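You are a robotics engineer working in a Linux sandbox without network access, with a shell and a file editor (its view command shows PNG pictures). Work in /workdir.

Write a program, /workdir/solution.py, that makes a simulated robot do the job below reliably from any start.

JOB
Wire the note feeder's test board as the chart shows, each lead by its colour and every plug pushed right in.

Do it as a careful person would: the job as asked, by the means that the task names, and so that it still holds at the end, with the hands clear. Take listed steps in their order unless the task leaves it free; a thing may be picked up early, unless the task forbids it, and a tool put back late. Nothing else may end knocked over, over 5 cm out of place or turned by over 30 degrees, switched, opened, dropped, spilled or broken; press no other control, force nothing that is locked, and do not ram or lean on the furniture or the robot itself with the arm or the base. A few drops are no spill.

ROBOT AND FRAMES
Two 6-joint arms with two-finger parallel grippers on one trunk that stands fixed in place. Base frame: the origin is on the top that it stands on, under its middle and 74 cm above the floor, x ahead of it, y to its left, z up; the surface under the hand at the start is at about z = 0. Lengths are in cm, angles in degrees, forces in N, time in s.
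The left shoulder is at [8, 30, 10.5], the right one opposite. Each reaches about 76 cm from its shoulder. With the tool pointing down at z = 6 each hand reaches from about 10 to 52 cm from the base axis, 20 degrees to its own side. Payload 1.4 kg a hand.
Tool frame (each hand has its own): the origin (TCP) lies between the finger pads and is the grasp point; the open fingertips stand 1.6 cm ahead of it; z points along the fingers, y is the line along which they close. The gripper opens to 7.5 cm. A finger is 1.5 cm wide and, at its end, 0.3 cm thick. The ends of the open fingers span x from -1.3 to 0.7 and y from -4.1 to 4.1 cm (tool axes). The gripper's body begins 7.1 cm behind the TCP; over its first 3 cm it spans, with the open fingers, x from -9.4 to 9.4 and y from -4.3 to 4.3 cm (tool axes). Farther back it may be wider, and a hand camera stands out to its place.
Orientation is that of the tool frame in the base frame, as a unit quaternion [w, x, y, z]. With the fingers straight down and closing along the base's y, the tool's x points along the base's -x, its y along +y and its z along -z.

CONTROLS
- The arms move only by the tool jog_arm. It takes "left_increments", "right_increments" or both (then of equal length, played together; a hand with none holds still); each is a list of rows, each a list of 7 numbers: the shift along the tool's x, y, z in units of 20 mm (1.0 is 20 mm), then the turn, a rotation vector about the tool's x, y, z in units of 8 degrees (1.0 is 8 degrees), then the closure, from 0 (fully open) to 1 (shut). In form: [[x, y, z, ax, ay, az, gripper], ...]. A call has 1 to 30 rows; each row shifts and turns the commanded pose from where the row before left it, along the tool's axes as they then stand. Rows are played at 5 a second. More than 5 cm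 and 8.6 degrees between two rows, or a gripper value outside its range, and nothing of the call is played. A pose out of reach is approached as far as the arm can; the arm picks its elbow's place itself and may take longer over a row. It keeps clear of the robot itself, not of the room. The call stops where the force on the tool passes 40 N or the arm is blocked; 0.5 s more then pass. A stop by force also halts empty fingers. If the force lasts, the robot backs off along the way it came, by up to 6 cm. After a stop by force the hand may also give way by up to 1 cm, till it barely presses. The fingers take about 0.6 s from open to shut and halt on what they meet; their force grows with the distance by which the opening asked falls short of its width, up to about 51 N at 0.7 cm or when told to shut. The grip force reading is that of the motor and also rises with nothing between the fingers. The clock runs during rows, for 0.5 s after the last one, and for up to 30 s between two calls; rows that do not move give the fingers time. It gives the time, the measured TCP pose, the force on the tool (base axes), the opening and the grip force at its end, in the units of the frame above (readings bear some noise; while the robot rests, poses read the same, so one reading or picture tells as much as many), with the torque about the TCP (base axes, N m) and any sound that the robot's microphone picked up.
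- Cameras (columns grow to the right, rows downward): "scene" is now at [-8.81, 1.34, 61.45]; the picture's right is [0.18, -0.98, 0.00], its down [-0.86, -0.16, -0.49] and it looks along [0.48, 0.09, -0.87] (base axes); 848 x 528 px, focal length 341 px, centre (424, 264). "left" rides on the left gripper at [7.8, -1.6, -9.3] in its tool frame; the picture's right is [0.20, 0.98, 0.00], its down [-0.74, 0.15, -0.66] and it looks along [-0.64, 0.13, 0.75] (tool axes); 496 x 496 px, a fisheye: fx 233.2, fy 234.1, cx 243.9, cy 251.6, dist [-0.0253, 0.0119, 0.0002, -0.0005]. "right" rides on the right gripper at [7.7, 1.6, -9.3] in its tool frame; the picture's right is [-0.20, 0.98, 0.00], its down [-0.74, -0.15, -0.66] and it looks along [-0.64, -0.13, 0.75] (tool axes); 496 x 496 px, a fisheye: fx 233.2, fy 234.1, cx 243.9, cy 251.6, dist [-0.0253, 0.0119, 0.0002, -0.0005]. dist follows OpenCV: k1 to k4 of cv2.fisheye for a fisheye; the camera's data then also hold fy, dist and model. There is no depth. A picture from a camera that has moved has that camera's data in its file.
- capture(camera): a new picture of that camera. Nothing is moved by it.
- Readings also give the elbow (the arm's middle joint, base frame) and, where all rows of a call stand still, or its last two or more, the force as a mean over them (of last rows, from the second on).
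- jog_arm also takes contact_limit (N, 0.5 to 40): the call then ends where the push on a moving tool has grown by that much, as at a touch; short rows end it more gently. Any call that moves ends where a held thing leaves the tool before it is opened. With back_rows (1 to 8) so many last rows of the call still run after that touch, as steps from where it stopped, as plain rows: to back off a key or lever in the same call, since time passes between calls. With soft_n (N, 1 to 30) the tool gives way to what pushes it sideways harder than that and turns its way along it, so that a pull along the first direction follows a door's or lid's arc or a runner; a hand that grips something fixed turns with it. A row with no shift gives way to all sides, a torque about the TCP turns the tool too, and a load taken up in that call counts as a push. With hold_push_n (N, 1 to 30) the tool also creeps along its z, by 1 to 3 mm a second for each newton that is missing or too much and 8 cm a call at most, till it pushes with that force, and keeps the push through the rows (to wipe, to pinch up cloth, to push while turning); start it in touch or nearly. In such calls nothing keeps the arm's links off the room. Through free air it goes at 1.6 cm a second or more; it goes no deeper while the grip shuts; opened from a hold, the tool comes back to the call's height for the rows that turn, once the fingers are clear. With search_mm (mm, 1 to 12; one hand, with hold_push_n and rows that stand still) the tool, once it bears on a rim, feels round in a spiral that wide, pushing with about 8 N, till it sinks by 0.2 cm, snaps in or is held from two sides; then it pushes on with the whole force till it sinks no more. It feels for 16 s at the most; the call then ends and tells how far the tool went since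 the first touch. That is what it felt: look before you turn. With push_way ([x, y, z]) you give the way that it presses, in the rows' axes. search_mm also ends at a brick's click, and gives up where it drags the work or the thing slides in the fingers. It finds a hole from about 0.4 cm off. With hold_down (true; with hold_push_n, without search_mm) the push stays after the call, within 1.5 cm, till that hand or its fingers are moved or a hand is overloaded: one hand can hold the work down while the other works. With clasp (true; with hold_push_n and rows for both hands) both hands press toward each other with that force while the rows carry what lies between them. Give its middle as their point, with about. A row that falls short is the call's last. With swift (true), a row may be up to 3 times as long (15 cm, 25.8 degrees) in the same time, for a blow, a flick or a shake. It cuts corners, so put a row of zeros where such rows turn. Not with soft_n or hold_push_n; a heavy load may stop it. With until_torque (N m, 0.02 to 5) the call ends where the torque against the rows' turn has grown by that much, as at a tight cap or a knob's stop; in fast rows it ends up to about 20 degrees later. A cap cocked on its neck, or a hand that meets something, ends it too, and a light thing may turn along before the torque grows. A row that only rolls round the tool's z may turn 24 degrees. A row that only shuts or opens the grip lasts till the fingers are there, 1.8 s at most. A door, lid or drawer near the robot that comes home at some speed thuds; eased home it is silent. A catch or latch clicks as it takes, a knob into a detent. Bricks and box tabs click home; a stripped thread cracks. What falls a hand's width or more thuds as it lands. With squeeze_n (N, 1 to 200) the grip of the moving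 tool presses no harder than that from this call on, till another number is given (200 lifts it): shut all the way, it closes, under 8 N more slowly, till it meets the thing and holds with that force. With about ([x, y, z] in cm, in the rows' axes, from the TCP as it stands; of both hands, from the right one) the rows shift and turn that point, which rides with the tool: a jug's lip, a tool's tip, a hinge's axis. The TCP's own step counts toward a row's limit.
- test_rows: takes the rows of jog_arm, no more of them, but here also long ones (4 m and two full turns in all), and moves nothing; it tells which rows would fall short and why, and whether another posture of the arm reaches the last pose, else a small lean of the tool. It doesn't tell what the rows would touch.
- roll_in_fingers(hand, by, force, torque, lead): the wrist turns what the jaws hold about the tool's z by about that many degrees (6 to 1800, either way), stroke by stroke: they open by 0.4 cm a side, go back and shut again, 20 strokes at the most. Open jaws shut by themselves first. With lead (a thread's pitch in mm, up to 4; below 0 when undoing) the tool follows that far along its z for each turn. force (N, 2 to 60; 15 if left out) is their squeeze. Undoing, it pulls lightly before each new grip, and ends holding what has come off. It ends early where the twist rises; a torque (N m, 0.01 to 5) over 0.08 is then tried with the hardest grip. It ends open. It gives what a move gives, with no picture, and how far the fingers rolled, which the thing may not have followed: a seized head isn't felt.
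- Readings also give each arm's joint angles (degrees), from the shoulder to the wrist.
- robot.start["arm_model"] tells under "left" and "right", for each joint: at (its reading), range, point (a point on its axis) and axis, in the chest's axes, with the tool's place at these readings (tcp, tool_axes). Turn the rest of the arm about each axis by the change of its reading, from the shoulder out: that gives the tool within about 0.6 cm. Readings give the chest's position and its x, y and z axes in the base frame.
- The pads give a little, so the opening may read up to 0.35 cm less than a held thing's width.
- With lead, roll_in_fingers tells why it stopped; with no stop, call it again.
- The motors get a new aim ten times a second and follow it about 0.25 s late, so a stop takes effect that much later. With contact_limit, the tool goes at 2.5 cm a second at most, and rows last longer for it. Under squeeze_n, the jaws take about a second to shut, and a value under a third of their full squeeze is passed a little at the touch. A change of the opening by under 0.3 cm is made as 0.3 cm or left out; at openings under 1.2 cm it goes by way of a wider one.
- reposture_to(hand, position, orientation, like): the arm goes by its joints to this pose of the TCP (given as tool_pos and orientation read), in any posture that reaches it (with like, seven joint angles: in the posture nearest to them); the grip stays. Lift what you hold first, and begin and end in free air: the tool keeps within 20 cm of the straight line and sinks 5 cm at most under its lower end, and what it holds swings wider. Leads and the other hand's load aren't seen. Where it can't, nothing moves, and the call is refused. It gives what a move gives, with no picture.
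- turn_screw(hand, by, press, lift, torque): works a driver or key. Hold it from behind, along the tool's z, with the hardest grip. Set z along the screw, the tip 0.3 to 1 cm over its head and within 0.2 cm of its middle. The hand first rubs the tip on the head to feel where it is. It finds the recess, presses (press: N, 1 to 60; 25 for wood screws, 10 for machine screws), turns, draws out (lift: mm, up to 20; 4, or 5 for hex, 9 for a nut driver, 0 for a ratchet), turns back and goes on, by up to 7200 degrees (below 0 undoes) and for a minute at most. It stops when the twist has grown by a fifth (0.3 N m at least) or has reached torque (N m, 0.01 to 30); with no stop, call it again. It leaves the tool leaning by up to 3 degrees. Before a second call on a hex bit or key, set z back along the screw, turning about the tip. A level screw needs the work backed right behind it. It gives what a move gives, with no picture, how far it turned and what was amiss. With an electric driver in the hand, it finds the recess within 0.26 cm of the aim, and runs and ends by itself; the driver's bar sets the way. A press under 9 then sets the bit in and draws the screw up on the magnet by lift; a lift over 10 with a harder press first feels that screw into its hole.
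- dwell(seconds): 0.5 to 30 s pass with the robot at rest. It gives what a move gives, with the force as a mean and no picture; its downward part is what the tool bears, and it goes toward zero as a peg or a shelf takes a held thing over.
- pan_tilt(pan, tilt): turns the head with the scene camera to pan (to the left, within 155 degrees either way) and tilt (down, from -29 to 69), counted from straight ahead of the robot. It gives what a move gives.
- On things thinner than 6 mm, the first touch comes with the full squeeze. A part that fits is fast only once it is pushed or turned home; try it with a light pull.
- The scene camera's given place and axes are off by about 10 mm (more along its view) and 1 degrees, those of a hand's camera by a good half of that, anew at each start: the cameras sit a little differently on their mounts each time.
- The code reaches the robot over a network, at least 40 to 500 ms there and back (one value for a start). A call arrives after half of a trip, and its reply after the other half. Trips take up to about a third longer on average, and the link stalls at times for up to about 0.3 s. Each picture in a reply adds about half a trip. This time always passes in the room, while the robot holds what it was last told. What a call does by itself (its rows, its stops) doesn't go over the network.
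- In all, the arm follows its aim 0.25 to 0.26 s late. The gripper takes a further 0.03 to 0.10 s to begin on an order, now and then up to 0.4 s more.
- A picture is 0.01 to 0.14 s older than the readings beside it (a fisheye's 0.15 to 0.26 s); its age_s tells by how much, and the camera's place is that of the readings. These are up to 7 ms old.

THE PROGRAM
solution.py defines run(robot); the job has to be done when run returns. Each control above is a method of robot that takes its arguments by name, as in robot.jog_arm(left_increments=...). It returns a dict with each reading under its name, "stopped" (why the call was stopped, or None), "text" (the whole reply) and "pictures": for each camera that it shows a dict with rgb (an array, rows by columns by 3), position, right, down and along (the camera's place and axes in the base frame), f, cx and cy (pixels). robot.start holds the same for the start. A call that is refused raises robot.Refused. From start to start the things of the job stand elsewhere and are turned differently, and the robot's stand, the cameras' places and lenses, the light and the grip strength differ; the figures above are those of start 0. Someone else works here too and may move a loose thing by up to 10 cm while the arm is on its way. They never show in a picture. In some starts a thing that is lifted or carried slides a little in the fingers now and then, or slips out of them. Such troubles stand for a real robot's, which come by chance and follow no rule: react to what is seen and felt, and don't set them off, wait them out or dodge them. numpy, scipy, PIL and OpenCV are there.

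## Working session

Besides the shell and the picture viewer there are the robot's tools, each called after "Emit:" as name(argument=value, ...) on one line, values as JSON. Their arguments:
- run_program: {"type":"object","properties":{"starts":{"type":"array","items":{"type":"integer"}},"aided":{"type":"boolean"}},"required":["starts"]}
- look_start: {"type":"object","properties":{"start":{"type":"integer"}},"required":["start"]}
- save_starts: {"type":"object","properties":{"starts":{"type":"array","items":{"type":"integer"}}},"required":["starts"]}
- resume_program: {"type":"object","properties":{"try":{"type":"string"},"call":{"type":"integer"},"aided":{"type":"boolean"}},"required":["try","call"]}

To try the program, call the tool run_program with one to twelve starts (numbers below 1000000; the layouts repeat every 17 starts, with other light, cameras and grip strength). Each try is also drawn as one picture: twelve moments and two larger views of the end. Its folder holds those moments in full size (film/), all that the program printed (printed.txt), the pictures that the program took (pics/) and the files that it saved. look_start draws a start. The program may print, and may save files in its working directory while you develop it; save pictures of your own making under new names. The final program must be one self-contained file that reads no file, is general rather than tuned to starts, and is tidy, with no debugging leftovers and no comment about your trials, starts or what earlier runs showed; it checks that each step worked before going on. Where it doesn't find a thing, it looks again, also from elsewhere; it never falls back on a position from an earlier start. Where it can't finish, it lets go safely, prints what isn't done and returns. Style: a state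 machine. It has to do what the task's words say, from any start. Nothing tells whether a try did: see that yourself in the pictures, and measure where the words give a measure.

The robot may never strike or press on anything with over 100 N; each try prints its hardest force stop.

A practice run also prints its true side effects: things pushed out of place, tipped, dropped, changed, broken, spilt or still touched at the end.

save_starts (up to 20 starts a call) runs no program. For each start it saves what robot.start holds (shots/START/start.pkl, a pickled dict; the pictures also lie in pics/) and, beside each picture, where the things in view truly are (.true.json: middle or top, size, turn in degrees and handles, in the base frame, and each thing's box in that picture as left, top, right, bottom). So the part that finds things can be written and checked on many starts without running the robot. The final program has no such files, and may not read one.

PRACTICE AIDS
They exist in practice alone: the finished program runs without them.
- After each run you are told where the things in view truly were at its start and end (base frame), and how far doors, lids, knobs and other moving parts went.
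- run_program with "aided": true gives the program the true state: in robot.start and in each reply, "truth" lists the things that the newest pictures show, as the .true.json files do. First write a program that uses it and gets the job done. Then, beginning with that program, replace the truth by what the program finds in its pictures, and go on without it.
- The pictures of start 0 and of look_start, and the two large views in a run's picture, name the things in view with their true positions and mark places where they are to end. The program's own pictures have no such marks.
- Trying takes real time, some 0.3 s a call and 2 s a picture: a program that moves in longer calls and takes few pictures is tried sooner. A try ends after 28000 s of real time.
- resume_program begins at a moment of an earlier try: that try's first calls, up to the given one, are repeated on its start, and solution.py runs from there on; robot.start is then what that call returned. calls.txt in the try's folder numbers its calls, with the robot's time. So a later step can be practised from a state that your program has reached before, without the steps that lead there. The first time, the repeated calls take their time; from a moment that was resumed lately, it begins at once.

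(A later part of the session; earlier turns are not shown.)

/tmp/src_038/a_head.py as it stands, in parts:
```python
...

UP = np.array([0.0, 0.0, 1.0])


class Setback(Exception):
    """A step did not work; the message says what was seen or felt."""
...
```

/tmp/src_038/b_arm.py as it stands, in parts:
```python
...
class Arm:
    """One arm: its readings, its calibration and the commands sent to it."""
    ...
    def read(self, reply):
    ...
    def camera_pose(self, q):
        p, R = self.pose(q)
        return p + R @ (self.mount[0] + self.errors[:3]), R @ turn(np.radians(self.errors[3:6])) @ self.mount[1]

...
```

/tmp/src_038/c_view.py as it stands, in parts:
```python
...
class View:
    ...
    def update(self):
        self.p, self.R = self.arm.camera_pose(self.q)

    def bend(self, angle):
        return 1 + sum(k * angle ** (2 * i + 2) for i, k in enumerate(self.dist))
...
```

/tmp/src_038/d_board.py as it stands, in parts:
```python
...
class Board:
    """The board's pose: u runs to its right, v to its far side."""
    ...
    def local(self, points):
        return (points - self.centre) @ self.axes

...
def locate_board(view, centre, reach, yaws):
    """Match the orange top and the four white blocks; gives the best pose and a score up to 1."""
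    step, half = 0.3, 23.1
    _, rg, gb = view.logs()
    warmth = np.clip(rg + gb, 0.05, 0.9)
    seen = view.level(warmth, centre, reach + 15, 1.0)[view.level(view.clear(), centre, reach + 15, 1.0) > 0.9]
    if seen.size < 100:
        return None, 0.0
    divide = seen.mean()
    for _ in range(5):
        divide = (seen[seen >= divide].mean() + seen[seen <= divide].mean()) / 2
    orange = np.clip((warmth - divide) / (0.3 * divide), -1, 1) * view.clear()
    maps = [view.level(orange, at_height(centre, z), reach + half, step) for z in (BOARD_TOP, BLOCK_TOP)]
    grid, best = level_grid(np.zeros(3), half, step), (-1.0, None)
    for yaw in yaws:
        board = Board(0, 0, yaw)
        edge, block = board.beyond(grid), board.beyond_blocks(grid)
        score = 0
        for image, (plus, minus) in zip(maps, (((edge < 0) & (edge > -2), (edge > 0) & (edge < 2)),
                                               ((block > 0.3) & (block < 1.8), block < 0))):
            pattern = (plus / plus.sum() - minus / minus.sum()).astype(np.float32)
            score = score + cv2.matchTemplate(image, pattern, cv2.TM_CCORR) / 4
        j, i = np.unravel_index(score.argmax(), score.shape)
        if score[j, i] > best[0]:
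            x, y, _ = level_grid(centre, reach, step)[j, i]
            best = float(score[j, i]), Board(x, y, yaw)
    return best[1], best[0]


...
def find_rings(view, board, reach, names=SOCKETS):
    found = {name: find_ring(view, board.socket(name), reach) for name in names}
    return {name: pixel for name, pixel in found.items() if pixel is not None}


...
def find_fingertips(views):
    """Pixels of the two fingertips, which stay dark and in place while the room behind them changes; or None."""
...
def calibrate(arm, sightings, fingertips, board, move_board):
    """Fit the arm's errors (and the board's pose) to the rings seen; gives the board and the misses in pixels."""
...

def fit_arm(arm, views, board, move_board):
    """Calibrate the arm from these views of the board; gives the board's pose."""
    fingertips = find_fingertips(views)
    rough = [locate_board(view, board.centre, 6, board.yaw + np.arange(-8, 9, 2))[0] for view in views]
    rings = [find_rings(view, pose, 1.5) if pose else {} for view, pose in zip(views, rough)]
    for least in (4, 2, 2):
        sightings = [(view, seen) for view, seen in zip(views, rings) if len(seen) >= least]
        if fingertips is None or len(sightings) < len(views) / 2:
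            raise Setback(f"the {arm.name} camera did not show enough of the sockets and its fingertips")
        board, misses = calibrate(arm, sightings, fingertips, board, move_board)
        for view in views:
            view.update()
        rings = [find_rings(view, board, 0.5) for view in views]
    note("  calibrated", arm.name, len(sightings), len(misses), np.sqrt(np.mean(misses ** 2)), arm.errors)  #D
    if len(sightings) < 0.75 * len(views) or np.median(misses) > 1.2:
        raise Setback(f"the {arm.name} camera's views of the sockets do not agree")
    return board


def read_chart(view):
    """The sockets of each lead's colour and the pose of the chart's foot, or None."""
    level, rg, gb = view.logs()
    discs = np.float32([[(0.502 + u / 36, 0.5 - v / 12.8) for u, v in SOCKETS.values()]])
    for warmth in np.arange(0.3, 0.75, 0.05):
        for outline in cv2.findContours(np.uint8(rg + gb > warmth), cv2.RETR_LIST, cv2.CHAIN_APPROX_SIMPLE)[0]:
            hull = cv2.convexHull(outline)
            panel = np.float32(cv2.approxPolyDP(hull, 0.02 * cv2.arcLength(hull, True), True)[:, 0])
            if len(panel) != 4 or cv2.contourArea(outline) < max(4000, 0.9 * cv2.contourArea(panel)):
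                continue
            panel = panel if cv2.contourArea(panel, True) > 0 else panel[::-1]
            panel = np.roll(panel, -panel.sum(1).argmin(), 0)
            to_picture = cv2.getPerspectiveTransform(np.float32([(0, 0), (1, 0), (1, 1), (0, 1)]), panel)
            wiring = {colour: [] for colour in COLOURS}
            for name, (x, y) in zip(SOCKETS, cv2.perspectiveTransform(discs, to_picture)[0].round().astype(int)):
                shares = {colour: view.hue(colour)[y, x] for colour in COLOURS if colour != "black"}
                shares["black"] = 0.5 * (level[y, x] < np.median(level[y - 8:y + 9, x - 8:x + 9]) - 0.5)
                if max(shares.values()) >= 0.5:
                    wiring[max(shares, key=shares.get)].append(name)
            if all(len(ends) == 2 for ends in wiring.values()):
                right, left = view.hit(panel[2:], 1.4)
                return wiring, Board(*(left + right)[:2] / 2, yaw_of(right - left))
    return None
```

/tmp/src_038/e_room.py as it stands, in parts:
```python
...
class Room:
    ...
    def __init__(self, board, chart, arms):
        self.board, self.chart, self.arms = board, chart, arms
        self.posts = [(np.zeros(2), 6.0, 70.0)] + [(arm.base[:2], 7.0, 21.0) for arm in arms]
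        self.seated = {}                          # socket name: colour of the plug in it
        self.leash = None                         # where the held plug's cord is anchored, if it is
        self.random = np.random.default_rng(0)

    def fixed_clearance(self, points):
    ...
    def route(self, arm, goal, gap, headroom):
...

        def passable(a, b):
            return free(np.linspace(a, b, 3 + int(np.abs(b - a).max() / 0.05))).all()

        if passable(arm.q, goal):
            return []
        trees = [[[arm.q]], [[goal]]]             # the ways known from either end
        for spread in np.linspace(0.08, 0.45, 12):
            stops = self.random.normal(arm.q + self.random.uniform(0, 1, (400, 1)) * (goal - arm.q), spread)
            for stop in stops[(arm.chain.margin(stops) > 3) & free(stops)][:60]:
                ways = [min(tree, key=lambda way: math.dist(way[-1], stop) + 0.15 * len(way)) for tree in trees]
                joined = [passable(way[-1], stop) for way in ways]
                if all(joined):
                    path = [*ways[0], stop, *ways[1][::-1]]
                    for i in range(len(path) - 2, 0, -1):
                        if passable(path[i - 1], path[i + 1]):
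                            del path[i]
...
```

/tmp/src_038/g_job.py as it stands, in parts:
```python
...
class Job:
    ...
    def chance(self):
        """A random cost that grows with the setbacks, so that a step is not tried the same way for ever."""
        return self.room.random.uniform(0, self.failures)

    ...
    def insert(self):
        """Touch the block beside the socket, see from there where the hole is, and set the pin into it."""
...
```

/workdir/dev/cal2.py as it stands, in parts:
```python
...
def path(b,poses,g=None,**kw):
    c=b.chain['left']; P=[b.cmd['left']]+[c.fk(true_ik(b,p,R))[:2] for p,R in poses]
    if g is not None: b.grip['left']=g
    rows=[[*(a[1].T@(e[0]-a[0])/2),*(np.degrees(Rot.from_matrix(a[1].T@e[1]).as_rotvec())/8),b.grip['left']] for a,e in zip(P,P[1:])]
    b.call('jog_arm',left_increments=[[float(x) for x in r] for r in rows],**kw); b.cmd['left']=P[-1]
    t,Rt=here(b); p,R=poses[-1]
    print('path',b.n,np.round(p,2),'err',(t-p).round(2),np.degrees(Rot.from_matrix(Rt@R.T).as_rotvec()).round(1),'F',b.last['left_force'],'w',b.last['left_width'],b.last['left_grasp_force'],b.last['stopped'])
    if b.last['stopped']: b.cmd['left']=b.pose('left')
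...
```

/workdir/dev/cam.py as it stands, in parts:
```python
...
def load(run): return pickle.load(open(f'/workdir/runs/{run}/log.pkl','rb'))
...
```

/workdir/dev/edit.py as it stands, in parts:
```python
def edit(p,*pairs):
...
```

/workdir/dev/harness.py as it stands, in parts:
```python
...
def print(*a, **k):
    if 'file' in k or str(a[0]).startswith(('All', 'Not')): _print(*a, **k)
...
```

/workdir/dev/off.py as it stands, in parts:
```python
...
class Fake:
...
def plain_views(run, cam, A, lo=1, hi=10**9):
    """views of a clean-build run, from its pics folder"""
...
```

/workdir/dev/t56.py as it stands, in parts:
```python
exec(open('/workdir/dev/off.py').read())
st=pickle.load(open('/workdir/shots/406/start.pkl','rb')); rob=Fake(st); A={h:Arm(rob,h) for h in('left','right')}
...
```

View /tmp/m.png

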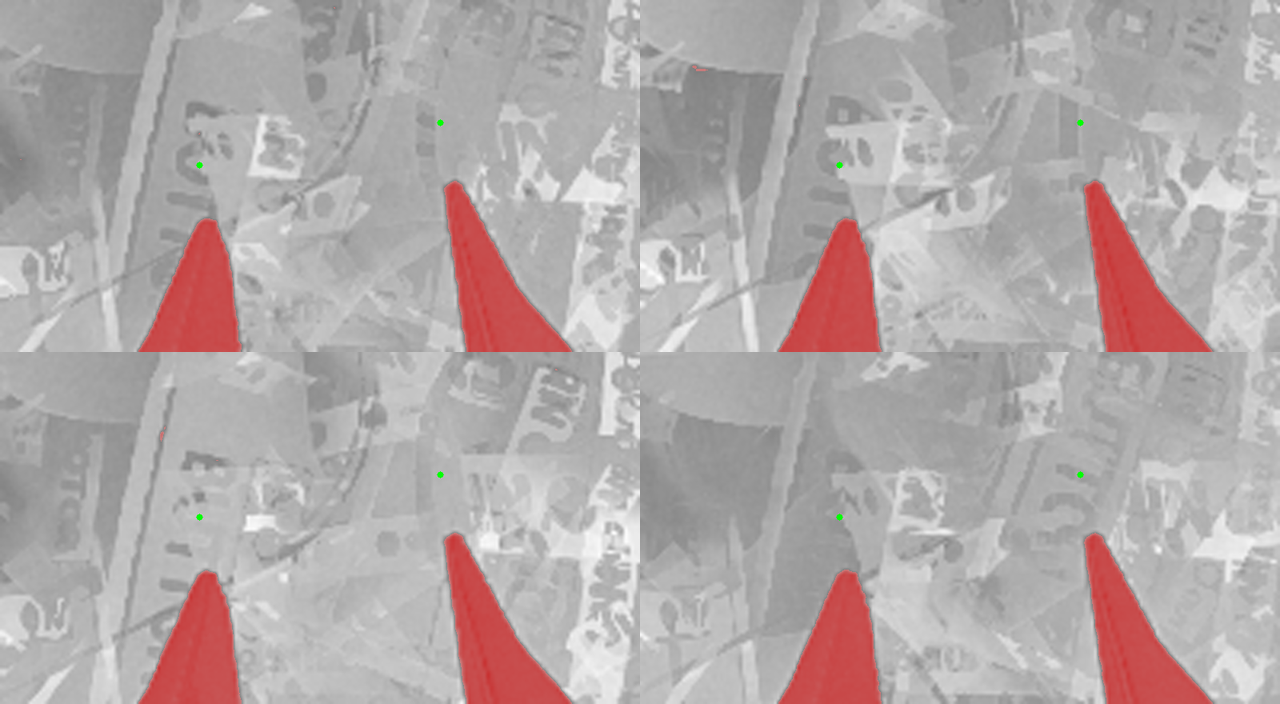

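```bash
cd /workdir; python3 - <<'E'
import sys; sys.path.insert(0,'/workdir/dev'); from edit import edit
edit('d_board.py',
(('def fit_arm(','def read_chart'),
'''def fit_arm(arm, views, board, move_board):
    """Calibrate the arm from these views of the board; gives the board's pose.

    At first the board is sought anew in each view; every fit brings more of the views into agreement.
    """
    fingertips = find_fingertips(views)
    if fingertips is None:
        raise Setback(f"the {arm.name} camera did not show its fingertips")
    for sought, reach, least in ((True, 1.5, 4), (True, 1.5, 4), (True, 1.0, 3), (False, 0.5, 2), (False, 0.5, 2)):
        sightings = []
        for view in views:
            view.update()
            pose = locate_board(view, board.centre, 7, board.yaw + np.arange(-10, 11, 2))[0] if sought else board
            rings = find_rings(view, pose, reach) if pose else {}
            if len(rings) >= least:
                sightings.append((view, rings))
        if not sightings:
            raise Setback(f"the {arm.name} camera did not show the sockets")
        board, misses = calibrate(arm, sightings, fingertips, board, move_board)
        note("  pass", arm.name, len(sightings), len(misses), np.median(misses))  #D
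    note("  calibrated", arm.name, len(sightings), len(misses), np.sqrt(np.mean(misses ** 2)), arm.errors)  #D
    if len(sightings) < 0.75 * len(views) or np.median(misses) > 1.2:
        raise Setback(f"the {arm.name} camera's views of the sockets do not agree")
    return board


'''),
("    if seen.size < 100:\n","    if seen.size < 100 or seen.std() < 0.005:\n"))
edit('c_view.py',("""        self.p, self.R = self.arm.camera_pose(self.q)
""","""        self.p, self.R = self.arm.camera_pose(self.q)
        self.cache.pop("clear", None)
"""))
edit('a_head.py',("UP = np.array([0.0, 0.0, 1.0])\n","UP = np.array([0.0, 0.0, 1.0])\nRANDOM = np.random.default_rng(0)\n"))
edit('e_room.py',("        self.random = np.random.default_rng(0)\n",""))
E
sed -i 's/self\.room\.random\./RANDOM./g; s/room\.random\./RANDOM./g; s/self\.random\./RANDOM./g' src/e_room.py src/g_job.py; grep -n "random\|RANDOM" src/*.py | cut -c1-150
cd dev; cat > t57.py <<'E'
exec(open('/workdir/dev/off.py').read())
import time
def note(*a): print(*[np.round(x,2) if not isinstance(x,str) else x for x in a])
def recal(run,verbose=True):
    s=run.split('start')[1]
    st=pickle.load(open(f'/workdir/shots/{s}/start.pkl','rb')); rob=Fake(st); A={h:Arm(rob,h) for h in('left','right')}
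    T=json.load(open(f'/workdir/shots/{s}/pics/000_scene.true.json'))['things']; b=[t for t in T if 'board' in t['name']][0]; TB=Board(*b['centre'][:2],b['yaw'])
    sv=plain_views(run,'scene',{},1,30)[-1]
    B,_=locate_board(sv,np.array([32.0,15,0]),45,range(-180,0,3))
    for h,n in(('left',14),('right',12)):
        A[h].width=4.0; V=plain_views(run,h,A,1,90)[:n]; t=time.time()
        B=fit_arm(A[h],V,B,h=='left'); print(h,round(time.time()-t,1),'s',TB.local(B.centre),B.yaw-TB.yaw)
    return A,B,TB
if __name__=='__main__':
    for run in sys.argv[1:]: recal(run)
E
python3 t57.py 038_start406 038_start403
```

```text
src/a_head.py:23:RANDOM = np.random.default_rng(0)
src/e_room.py:150:            stops = RANDOM.normal(arm.q + RANDOM.uniform(0, 1, (400, 1)) * (goal - arm.q), spread)
src/e_room.py:176:            q = RANDOM.uniform(low, high, (50000, 6))
src/f_plug.py:131:    random = np.random.default_rng(0)
src/f_plug.py:137:        poses = random.multivariate_normal(mean, spread, count, method="eigh")
src/g_job.py:104:        """A random cost that grows with the setbacks, so that a step is not tried the same way for ever."""
src/g_job.py:105:        return RANDOM.uniform(0, self.failures)
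src/g_job.py:431:        for offset in sorted(RANDOM.normal(0, 1.3, (1200, 5)), key=np.linalg.norm):
  pass left 14 89 0.55
  pass left 14 90 0.54
  pass left 14 90 0.54
  pass left 14 90 0.54
  pass left 14 90 0.54
  calibrated left 14 90 0.73 [-0.54  0.29  0.34 -0.13 -0.19 -0.42 -0.    0.28  0.28 -0.24  0.08 -1.98  0.   -0.    0.11 -0.12 -0.64  0.   -0.31  0.01  0.09  0.7   0.27]
left 9.5 s [-0.15 -0.09  0.  ] 0.44821580264982686
  pass right 4 22 1.61
  pass right 10 55 0.52
  pass right 12 82 0.53
  pass right 12 82 0.6
  pass right 12 82 0.59
  calibrated right 12 82 1.02 [ 0.49 -0.2   0.79 -0.11  0.55 -0.93  0.21  1.29 -0.33  4.64  0.07 -1.77  1.92 -0.18  0.28 -0.11 -0.32  0.01 -0.49  0.09  0.32  0.03 -0.14]
right 8.8 s [-0.15 -0.09  0.  ] 0.44821580264982686
  pass left 13 78 0.77
  pass left 13 86 0.78
  pass left 14 89 0.8
  pass left 14 89 0.79
  pass left 14 89 0.79
  calibrated left 14 89 0.97 [ 0.95 -0.24 -0.79 -0.43 -0.19  0.17  0.    0.22  0.06  1.94 -1.28  0.56  0.   -0.   -0.01  0.21 -0.57 -0.   -0.06  0.21  0.39  0.42  0.21]
left 10.5 s [ 0.55 -1.01  0.  ] -0.12122045714147589
  pass right 12 83 0.54
  pass right 12 94 0.53
  pass right 12 93 0.54
  pass right 12 94 0.53
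  pass right 12 94 0.53
  calibrated right 12 94 0.82 [-0.76 -0.23 -0.02 -0.51  0.18  0.49 -0.27 -0.16  0.28 -1.64 -1.11  3.06 -1.42 -0.78  0.1  -0.13 -0.61 -0.01 -0.05 -0.08 -0.29  0.12 -0.13]
right 8.3 s [ 0.55 -1.01  0.  ] -0.12122045714147589
```

```bash
cd /workdir; ls; ls dev; wc -l src/*; ls runs | tail -20
```

```text
dev
pics
runs
shots
solution.py
src
start0
b1.py
b2.py
b3.py
build.sh
cal.py
cal2.py
cal_s2.pkl
cam.py
chk.py
drag.py
e1.py
e10.py
e11.py
e12.py
e13.py
e14.py
e2.py
e3.py
e4.py
e5.py
e6.py
e7.py
e8.py
e9.py
edit.py
ev.py
f1.py
f2.py
f3.py
fits.py
g1.py
g2.py
g_job_old.txt
harness.py
kin1.py
kin2.py
lib0.py
lint.py
model2.py
mont.py
off.py
path.py
plan1.py
plan2.py
plan3.py
plan4.py
pv.py
res.py
seats.py
sec.sh
show.py
story.sh
t0.py
t1.py
t10.py
t11.py
t12.py
t13.py
t14.py
t15.py
t16.py
t17.py
t18.py
t19.py
t2.py
t20.py
t21.py
t22.py
t23.py
t24.py
t25.py
t26.py
t27.py
t28.py
t3.py
t30.py
t31.py
t32.py
t33.py
t34.py
t35.py
t36.py
t37.py
t38.py
t39.py
t4.py
t40.py
t41.py
t42.py
t43.py
t44.py
t45.py
t46.py
t47.py
t48.py
t49.py
t5.py
t50.py
t51.py
t52.py
t53.py
t54.py
t55.py
t56.py
t57.py
t6.py
t7.py
t8.py
t9.py
x1.py
   76 src/a_head.py
  333 src/b_arm.py
  159 src/c_view.py
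  195 src/d_board.py
  190 src/e_room.py
  198 src/f_plug.py
  752 src/g_job.py
 1903 total
036_start215
036_start217
037_start306
037_start309
037_start310
037_start311
037_start313
037_start315
038_start401
038_start402
038_start403
038_start404
038_start405
038_start406
038_start407
038_start408
038_start409
038_start410
038_start411
038_start412
```

```bash
cd /workdir; cat src/a_head.py src/b_arm.py
```

```text
"""Wire the note feeder's test board as its chart shows.

The left hand picks each plug up from above.  The right hand then holds it by the pin while the
left hand takes it again from behind, and the left hand pushes it into its socket.  Both hand
cameras are first calibrated on the board's sockets.

Lengths are in cm and forces in N.  Angles are in degrees, joint vectors in radians.  World poses
are those of the base frame, with the table top at z = 0.
"""
import contextlib
import functools
import itertools
import math

import cv2
import numpy as np
from scipy import ndimage
from scipy.optimize import least_squares
from scipy.spatial import ConvexHull, cKDTree
from scipy.spatial.transform import Rotation

UP = np.array([0.0, 0.0, 1.0])
RANDOM = np.random.default_rng(0)


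class Setback(Exception):
    """A step did not work; the message says what was seen or felt."""


# ---------------------------------------------------------------------------------- geometry

def unit(v):
    v = np.asarray(v, float)
    return v / np.linalg.norm(v, axis=-1, keepdims=True)


def cosd(angle):
    return math.cos(math.radians(angle))


def sind(angle):
    return math.sin(math.radians(angle))


def heading(yaw, rise=0.0):
    """Unit vector with this compass angle and this rise over the level."""
    return np.array([cosd(yaw) * cosd(rise), sind(yaw) * cosd(rise), sind(rise)])


def yaw_of(v):
    return math.degrees(math.atan2(v[1], v[0]))


def turn(rotvec):
    return cv2.Rodrigues(np.asarray(rotvec, float))[0]


def rotvec(R):
    return Rotation.from_matrix(R).as_rotvec()


def frame(z, x):
    """Axes with this z, and x as near to the given one as can be."""
    z = unit(z)
    x = unit(x - np.dot(x, z) * z)
    return np.column_stack([x, np.cross(z, x), z])


def at_height(point, z):
    return np.array([point[0], point[1], z])


def ramp(value, low, high):
    return np.clip((value - low) / (high - low), 0.0, 1.0)


# -------------------------------------------------------------------------------------- arms

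JOINTS = [0, 1, 3, 4, 5, 6]                       # the readings list one joint that never moves
JOINT_STIFFNESS = np.array([80.0, 80, 80, 10, 10, 10])          # N m per radian
JOINT_FRICTION = np.radians([0.3, 0.5, 0.5, 0.6, 0.5, 0.5])     # how far a motor trails its command
JOINT_PLAY = np.radians([0.15, 0.04, 0.04, 0.05, 0.07, 0.06])   # how far a link trails its motor
JOINT_TOLERANCE = np.radians([0.06, 0.06, 0.08, 0.12, 0.12, 0.4])
JOINT_SAG = np.array([0, 0.6, 0.2, 0.6, 0.7, 0.2])              # degrees with the hand's weight ...
SAG_LEVER = np.array([1, 40, 40, 15, 10, 4])                    # ... this far from the joint
HAND_MASS_CENTRE = np.array([-4.0, 0, -12])
WALL = -40.0                                      # y that nothing may pass: a wall stands beside the right arm
FULL_OPENING = 7.5
FINGER_APEX = np.array([0.57, 0.0, 1.55])         # the corner of a tip that its camera sees foremost ...
APEX_INSET = 0.17                                 # ... lies this far behind the pad


@functools.lru_cache
def hand_points(opening):
    """Points of the tool frame that outline fingers, gripper body, wrist and camera."""
    y = opening / 2
    flare = min(y + 2.5, 4.3)
    lines = [[(0.6, y + 0.3, 1.6), (1, y + 0.9, -1.8), (1.3, y + 2.8, -5.5), (0.5, 4.3, -7.1), (0, 4, -19)],
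             [(-0.6, y + 0.3, 1.6), (-4, y + 1.5, -2.8), (-8.3, flare, -4.5), (-9.4, 4.3, -7.1), (-8, 4, -19)],
             [(0, y, 1.6), (-4, y, -2.8), (-8.3, min(y, 1), -4.5), (-9.4, 1, -7.1)],
             [(-4, y + 1.5, -2.8), (-4.5, 4.6, -6), (-4.5, 4.6, -19)],
             [(0.5, 1, -9), (6.4, 1, -8), (9.2, 1, -8), (9.2, 1, -10.8)],
             [(6.4, 2.8, -8), (9.2, 2.8, -8), (9.2, 2.8, -10.8)]]
    side = np.vstack([np.linspace(a, b, 2 + int(math.dist(a, b) / 1.5))
                      for line in lines for a, b in zip(line, line[1:])])
    return np.vstack([side, side * (1, -1, 1)])


def box(xs, ys, zs):
    return np.array(list(itertools.product(xs, ys, zs)), float)


def gripper_solids(opening):
    """The two fingers and the gripper's body as convex solids in the tool frame."""
    tip, waist = box((-0.55, 0.6), (0, 0.3), [1.55]), box((-3, 0.9), (0, 1.0), [-1.8])
    root = box((-6, 1.2), (0, 2.8), [-5.6])
    return [(np.vstack(part) + (0, opening / 2, 0)) * (1, side, 1) for part in ((tip, waist), (waist, root))
            for side in (1, -1)] + [box((-9.4, 1.0), (-4.6, 4.6), (-5.6, -20))]


class Chain:
    """One arm's kinematics as its motors report them."""

    def __init__(self, model, chest, chest_axes):
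        axes = np.array(chest_axes).T
        self.home = np.radians(model["at"])[JOINTS]
        self.range = np.radians(model["range"])[JOINTS]
        self.points = np.array(model["point"])[JOINTS] @ axes.T + chest
        self.axes = unit(np.array(model["axis"])[JOINTS] @ axes.T)
        self.cross = np.cross(np.eye(3), self.axes[:, None])
        self.tcp = axes @ model["tcp"] + chest
        self.tool = Rotation.from_matrix(axes @ np.array(model["tool_axes"]).T).as_matrix()

    def links(self, q):
        """Tool position and axes, joint places and axes, for one joint vector or a stack of them."""
        angles = (q - self.home)[..., None, None]
        turns = np.eye(3) + np.sin(angles) * self.cross + (1 - np.cos(angles)) * (self.cross @ self.cross)
        R, t, points, axes = np.broadcast_to(np.eye(3), (*q.shape[:-1], 3, 3)), np.zeros(3), [], []
        for i, (point, axis) in enumerate(zip(self.points, self.axes)):
            points.append(R @ point + t)
            axes.append(R @ axis)
            R = R @ turns[..., i, :, :]
            t = points[-1] - R @ point
        return R @ self.tcp + t, R @ self.tool, np.stack(points, -2), np.stack(axes, -2)

    def forward(self, q):
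        return self.links(q)[:2]

    def levers(self, q, point, force):
        """Torque on each joint of a force at this point of the tool frame."""
        p, R, points, axes = self.links(q)
        return (axes * np.cross((p + R @ point)[..., None, :] - points, force)).sum(-1)

    def inverse(self, p, R, q):
        """The joint angles near q that give this pose, or None."""
        weight = np.array([1, 1, 1, 15, 15, 15.0])
        for _ in range(30):
            here, tool, points, axes = self.links(q)
            error = weight * np.r_[p - here, cv2.Rodrigues(R @ tool.T)[0].ravel()]
            if np.linalg.norm(error) < 0.005:
                return q
            J = weight[:, None] * np.vstack([np.cross(axes, here - points).T, axes.T])
            step = J.T @ np.linalg.solve(J @ J.T + 0.3 * np.eye(6), error)
            q = q + step * min(1.0, 0.5 / np.abs(step).max())
        return None

    def margin(self, q):
        """Degrees to the nearest joint limit; a nearly straight elbow, or one near the wall, counts like a limit."""
        to_limit = np.degrees(np.minimum(q - self.range[:, 0], self.range[:, 1] - q).min(-1))
        to_straight = (np.maximum(np.degrees(q[..., 2]) - 18, 0) / 10) ** 2
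        to_wall = 4 * (self.links(q)[2][..., 2, 1] - 4 - WALL)
        return np.min([to_limit, to_straight, to_wall], 0)


class Arm:
    """One arm: its readings, its calibration and the commands sent to it."""

    # Calibration vector: camera shift and turn, joint offsets, shift and turn of the base, sag.
    SPREAD = np.array([0.7] * 3 + [1.0] * 3 + [1.5] * 6 + [0.7, 0.7, 0.3] + [0.3] * 3 + [0.3] * 5)

    def __init__(self, robot, name):
        start = robot.start
        self.robot, self.name = robot, name
        self.chain = Chain(start["arm_model"][name], start["chest position"], start["chest axes"])
        self.base = at_height(self.chain.points[0], 0.0)
        self.errors = np.zeros(len(self.SPREAD))
        self.q = self.chain.home
        self.read(start)
        self.aim = self.reading                   # the joint vector of the commanded pose ...
        self.aim_known = True                     # ... which the robot alters when a pose is out of reach
        self.opening = FULL_OPENING
        self.load = None                          # the plug that the hand holds, in the tool frame
        p, R = self.chain.forward(self.reading)
        camera = View(start["pictures"][name])
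        self.mount = R.T @ (camera.p - p), R.T @ camera.R
        self.cast = np.zeros(3)
        self.cast = View(start["pictures"][name], self).colour_cast()

    def read(self, reply):
        w, x, y, z = reply[self.name + "_orientation"]
        coarse = np.radians(reply[self.name + "_joint angles"])[JOINTS]
        fine = self.chain.inverse(np.array(reply[self.name + "_tool_pos"]),
                                  Rotation.from_quat([x, y, z, w]).as_matrix(), coarse)
        self.track(coarse if fine is None else fine)
        self.width = reply[self.name + "_width"]
        self.force = np.array(reply[self.name + "_force"])

    def track(self, reading):
        """The links follow their motors once the play is taken up."""
        self.reading, self.q = reading, np.clip(self.q, reading - JOINT_PLAY, reading + JOINT_PLAY)

    def bends(self, q):
        """How far the joints truly stand from q: their offsets and their sag under the hand's weight."""
        sag = (JOINT_SAG + np.r_[0, self.errors[18:]]) / SAG_LEVER
        return np.radians(self.errors[6:12] + sag * self.chain.levers(q, HAND_MASS_CENTRE, -UP))

    def base_pose(self):
        R = turn(np.radians(self.errors[15:18]))
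        return self.base + self.errors[12:15] - R @ self.base, R

    def pose(self, q=None):
        """Where the tool truly is at these joint readings (by default the present ones)."""
        q = self.q if q is None else q
        p, R = self.chain.forward(q + self.bends(q))
        shift, tilt = self.base_pose()
        return p @ tilt.T + shift, tilt @ R

    def camera_pose(self, q):
        p, R = self.pose(q)
        return p + R @ (self.mount[0] + self.errors[:3]), R @ turn(np.radians(self.errors[3:6])) @ self.mount[1]

    def place(self, point):
        """A point of the tool frame in the world."""
        p, R = self.pose()
        return p + R @ point

    def outline(self, q=None, opening=None):
        """The hand's outline points in the world, for one joint vector or a stack of them."""
        p, R = self.pose(q)
        points = hand_points(self.opening if opening is None else opening)
        if self.load:
            points = np.vstack([points, self.load.tip])
        return p[..., None, :] + points @ np.swapaxes(R, -1, -2)

    def solve(self, p, R, near=None, margin=2.0):
        """Joint readings at which the tool truly has this pose, or None."""
        shift, tilt = self.base_pose()
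        p, R = tilt.T @ (p - shift), tilt.T @ R
        if near is None:
            near = self.chain.home.copy()
            bearing = math.radians(yaw_of(p - 17 * R[:, 2] - self.base))
            near[0] = bearing * self.chain.axes[0, 2]
            twist = self.chain.forward(near)[1].T @ R
            near[5] -= math.atan2(twist[1, 0] - twist[0, 1], twist[0, 0] + twist[1, 1])
        q = self.chain.inverse(p, R, near)
        if q is None:
            return None
        q = (q - self.bends(q - self.bends(q)) + math.pi) % (2 * math.pi) - math.pi
        return q if self.chain.margin(q) >= margin else None

    def posture(self, p, R, near=None):
        """Joint readings for a pose that has to be reached."""
        q = self.solve(p, R, near, margin=0.5)
        if q is None:
            raise Setback(f"the {self.name} arm cannot reach {np.round(p, 1)}")
        return q

    def aloft(self, p, R):
        """Joint readings for this high pose, with the tool swung outward no more than it must be."""
        outward = unit(at_height(p, 0) - self.base)
        for lean in np.radians(range(0, 120, 10)):
            q = self.solve(p + 5 * math.sin(lean) * outward, turn(lean * np.cross(outward, UP)) @ R, margin=3)
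            if q is not None:
                return q
        raise Setback(f"the {self.name} arm cannot rise to {np.round(p, 1)}")

    def need(self, p, R):
        """Joint readings for a pose close to the present one."""
        return self.posture(p, R, self.q)

    def give(self, q, force):
        """How far beyond q the joints must be commanded for the held pin to exert this force."""
        return self.chain.levers(q, self.load.tip, force) / 100 / JOINT_STIFFNESS

    def rows(self, path, speed):
        """jog_arm rows that take the commanded pose through these joint vectors."""
        rows, last = [], self.aim
        for goal in path:
            count = 1
            while True:
                poses = [self.chain.forward(last + (goal - last) * i / count) for i in range(count + 1)]
                steps = np.array([[*(Ra.T @ (b - a) / 2), *(np.degrees(rotvec(Ra.T @ Rb)) / 8)]
                                  for (a, Ra), (b, Rb) in zip(poses, poses[1:])])
                load = max(np.linalg.norm(steps[:, :3], axis=1).max() * 10 / speed,
                           np.linalg.norm(steps[:, 3:], axis=1).max())
                if load <= 1:
                    break
                count = int(count * load) + 1
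            rows += steps.tolist()
            last = goal
        return rows

    def send(self, rows, **options):
        """Play the rows; False if the arm was stopped or fell short."""
        closure = 1 - self.opening / FULL_OPENING
        for i in range(0, len(rows), 30):
            part = [[*map(float, row), float(closure)] for row in rows[i:i + 30]]
            reply = self.robot.jog_arm(**{self.name + "_increments": part}, **options)
            self.read(reply)
            if reply["stopped"] or any("out of reach" in key for key in reply):
                self.aim_known = bool(reply["stopped"])
                if reply["stopped"] or np.linalg.norm(self.force) < 10:
                    self.aim = self.reading
                return False
        return True

    def follow(self, path, speed=14.0, rest=1, **options):
        """Command these joint vectors in turn, at so many cm a second; False if stopped."""
        rows = self.rows(path, speed) + [[0.0] * 6] * rest
        self.aim = path[-1]
        return self.send(rows, **options)

    def lead(self, q, start):
        """The command that brings the joints from start to q against their friction."""
        return q + (JOINT_FRICTION + JOINT_PLAY) * np.clip((q - start) / math.radians(0.25), -1, 1)

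    def reset_aim(self):
        """Make the present pose the commanded one, which drifts a little over many moves."""
        p, R = self.chain.forward(self.reading)
        x, y, z, w = Rotation.from_matrix(R).as_quat().tolist()
        like = np.insert(np.degrees(self.reading), 2, 0).tolist()
        with contextlib.suppress(self.robot.Refused):
            self.read(self.robot.reposture_to(hand=self.name, position=p.tolist(), orientation=[w, x, y, z], like=like))
            self.aim, self.aim_known = self.reading, True

    def go(self, q, via=(), **options):
        """Move through free air to q; where the joints end up tells if the commanded pose has drifted."""
        if not self.aim_known:
            self.reset_aim()
        origin, start = self.q, via[-1] if len(via) else self.q
        if self.follow([*via, self.lead(q, start)], **options):
            self.aim = self.aim + 0.12 * np.clip(self.q - q, -0.015, 0.015) * (np.abs(q - start) > 0.05)
        elif np.abs(self.q - q).max() > min(0.04, 0.15 * np.abs(origin - q).max()):
            back = origin - self.q
            self.follow([self.q + back * 0.15 / max(0.15, np.abs(back).max())], speed=6.0)
            raise Setback(f"the {self.name} arm was stopped on its way")

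    def slide(self, p, R, speed=6.0, rest=2):
        """Move straight to this pose."""
        here = self.pose()[0]
        goal, via = self.need(p, R), []
        if math.dist(here, p) > 3:
            via = [self.need((here + p) / 2, self.pose((self.q + goal) / 2)[1])]
        self.go(goal, via, speed=speed, rest=rest)

    def settle(self, p, R, within=0.1):
        """Move straight to this pose and work off what friction leaves of the way."""
        self.slide(p, R)
        goal = self.need(p, R)
        for _ in range(3):
            if math.dist(self.pose()[0], p) < within:
                break
            short = goal - self.q
            onward = np.abs(self.aim - self.reading) > 0.4 * JOINT_FRICTION
            onward &= np.sign(self.aim - self.reading) == np.sign(short)
            aim = np.where(onward, self.aim + short, goal + (0.85 * JOINT_FRICTION + JOINT_PLAY) * np.sign(short))
            self.follow([np.where(np.abs(short) > JOINT_TOLERANCE, aim, self.aim)], rest=2)
            note("      settle", np.degrees(short), np.degrees(goal - self.q), self.pose()[0] - p)  #D

    def withdraw(self, distance):
        """Move the hand straight back, as far toward this distance as the arm can."""
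        p, R = self.pose()
        for share in (1.0, 0.7, 0.4):
            goal = self.solve(p - share * distance * R[:, 2], R, self.q, margin=0.5)
            if goal is not None:
                self.follow([self.lead(goal, self.q)], speed=8.0, rest=0)
                return

    def rise(self, height):
        """Go straight up to this height, if the hand is lower."""
        p, R = self.pose()
        if p[2] < height:
            self.go(self.aloft(at_height(p, height), R), speed=10.0, rest=0)

    def wait(self):
        """Come to rest and take new readings."""
        self.send([[0.0] * 6])

    def grip(self, opening):
        self.opening = opening
        self.wait()

    def let_go(self, opening=2.4, distance=4.0):
        self.grip(opening)
        self.load = None
        self.withdraw(distance)

    @property
    def holds(self):
        return self.load is not None and self.width > 0.1

    def look(self):
        return View(self.robot.capture(camera=self.name)["pictures"][self.name], self)

    def solids(self):
        p, R = self.pose()
        return [p + solid @ R.T for solid in gripper_solids(self.width)]
```

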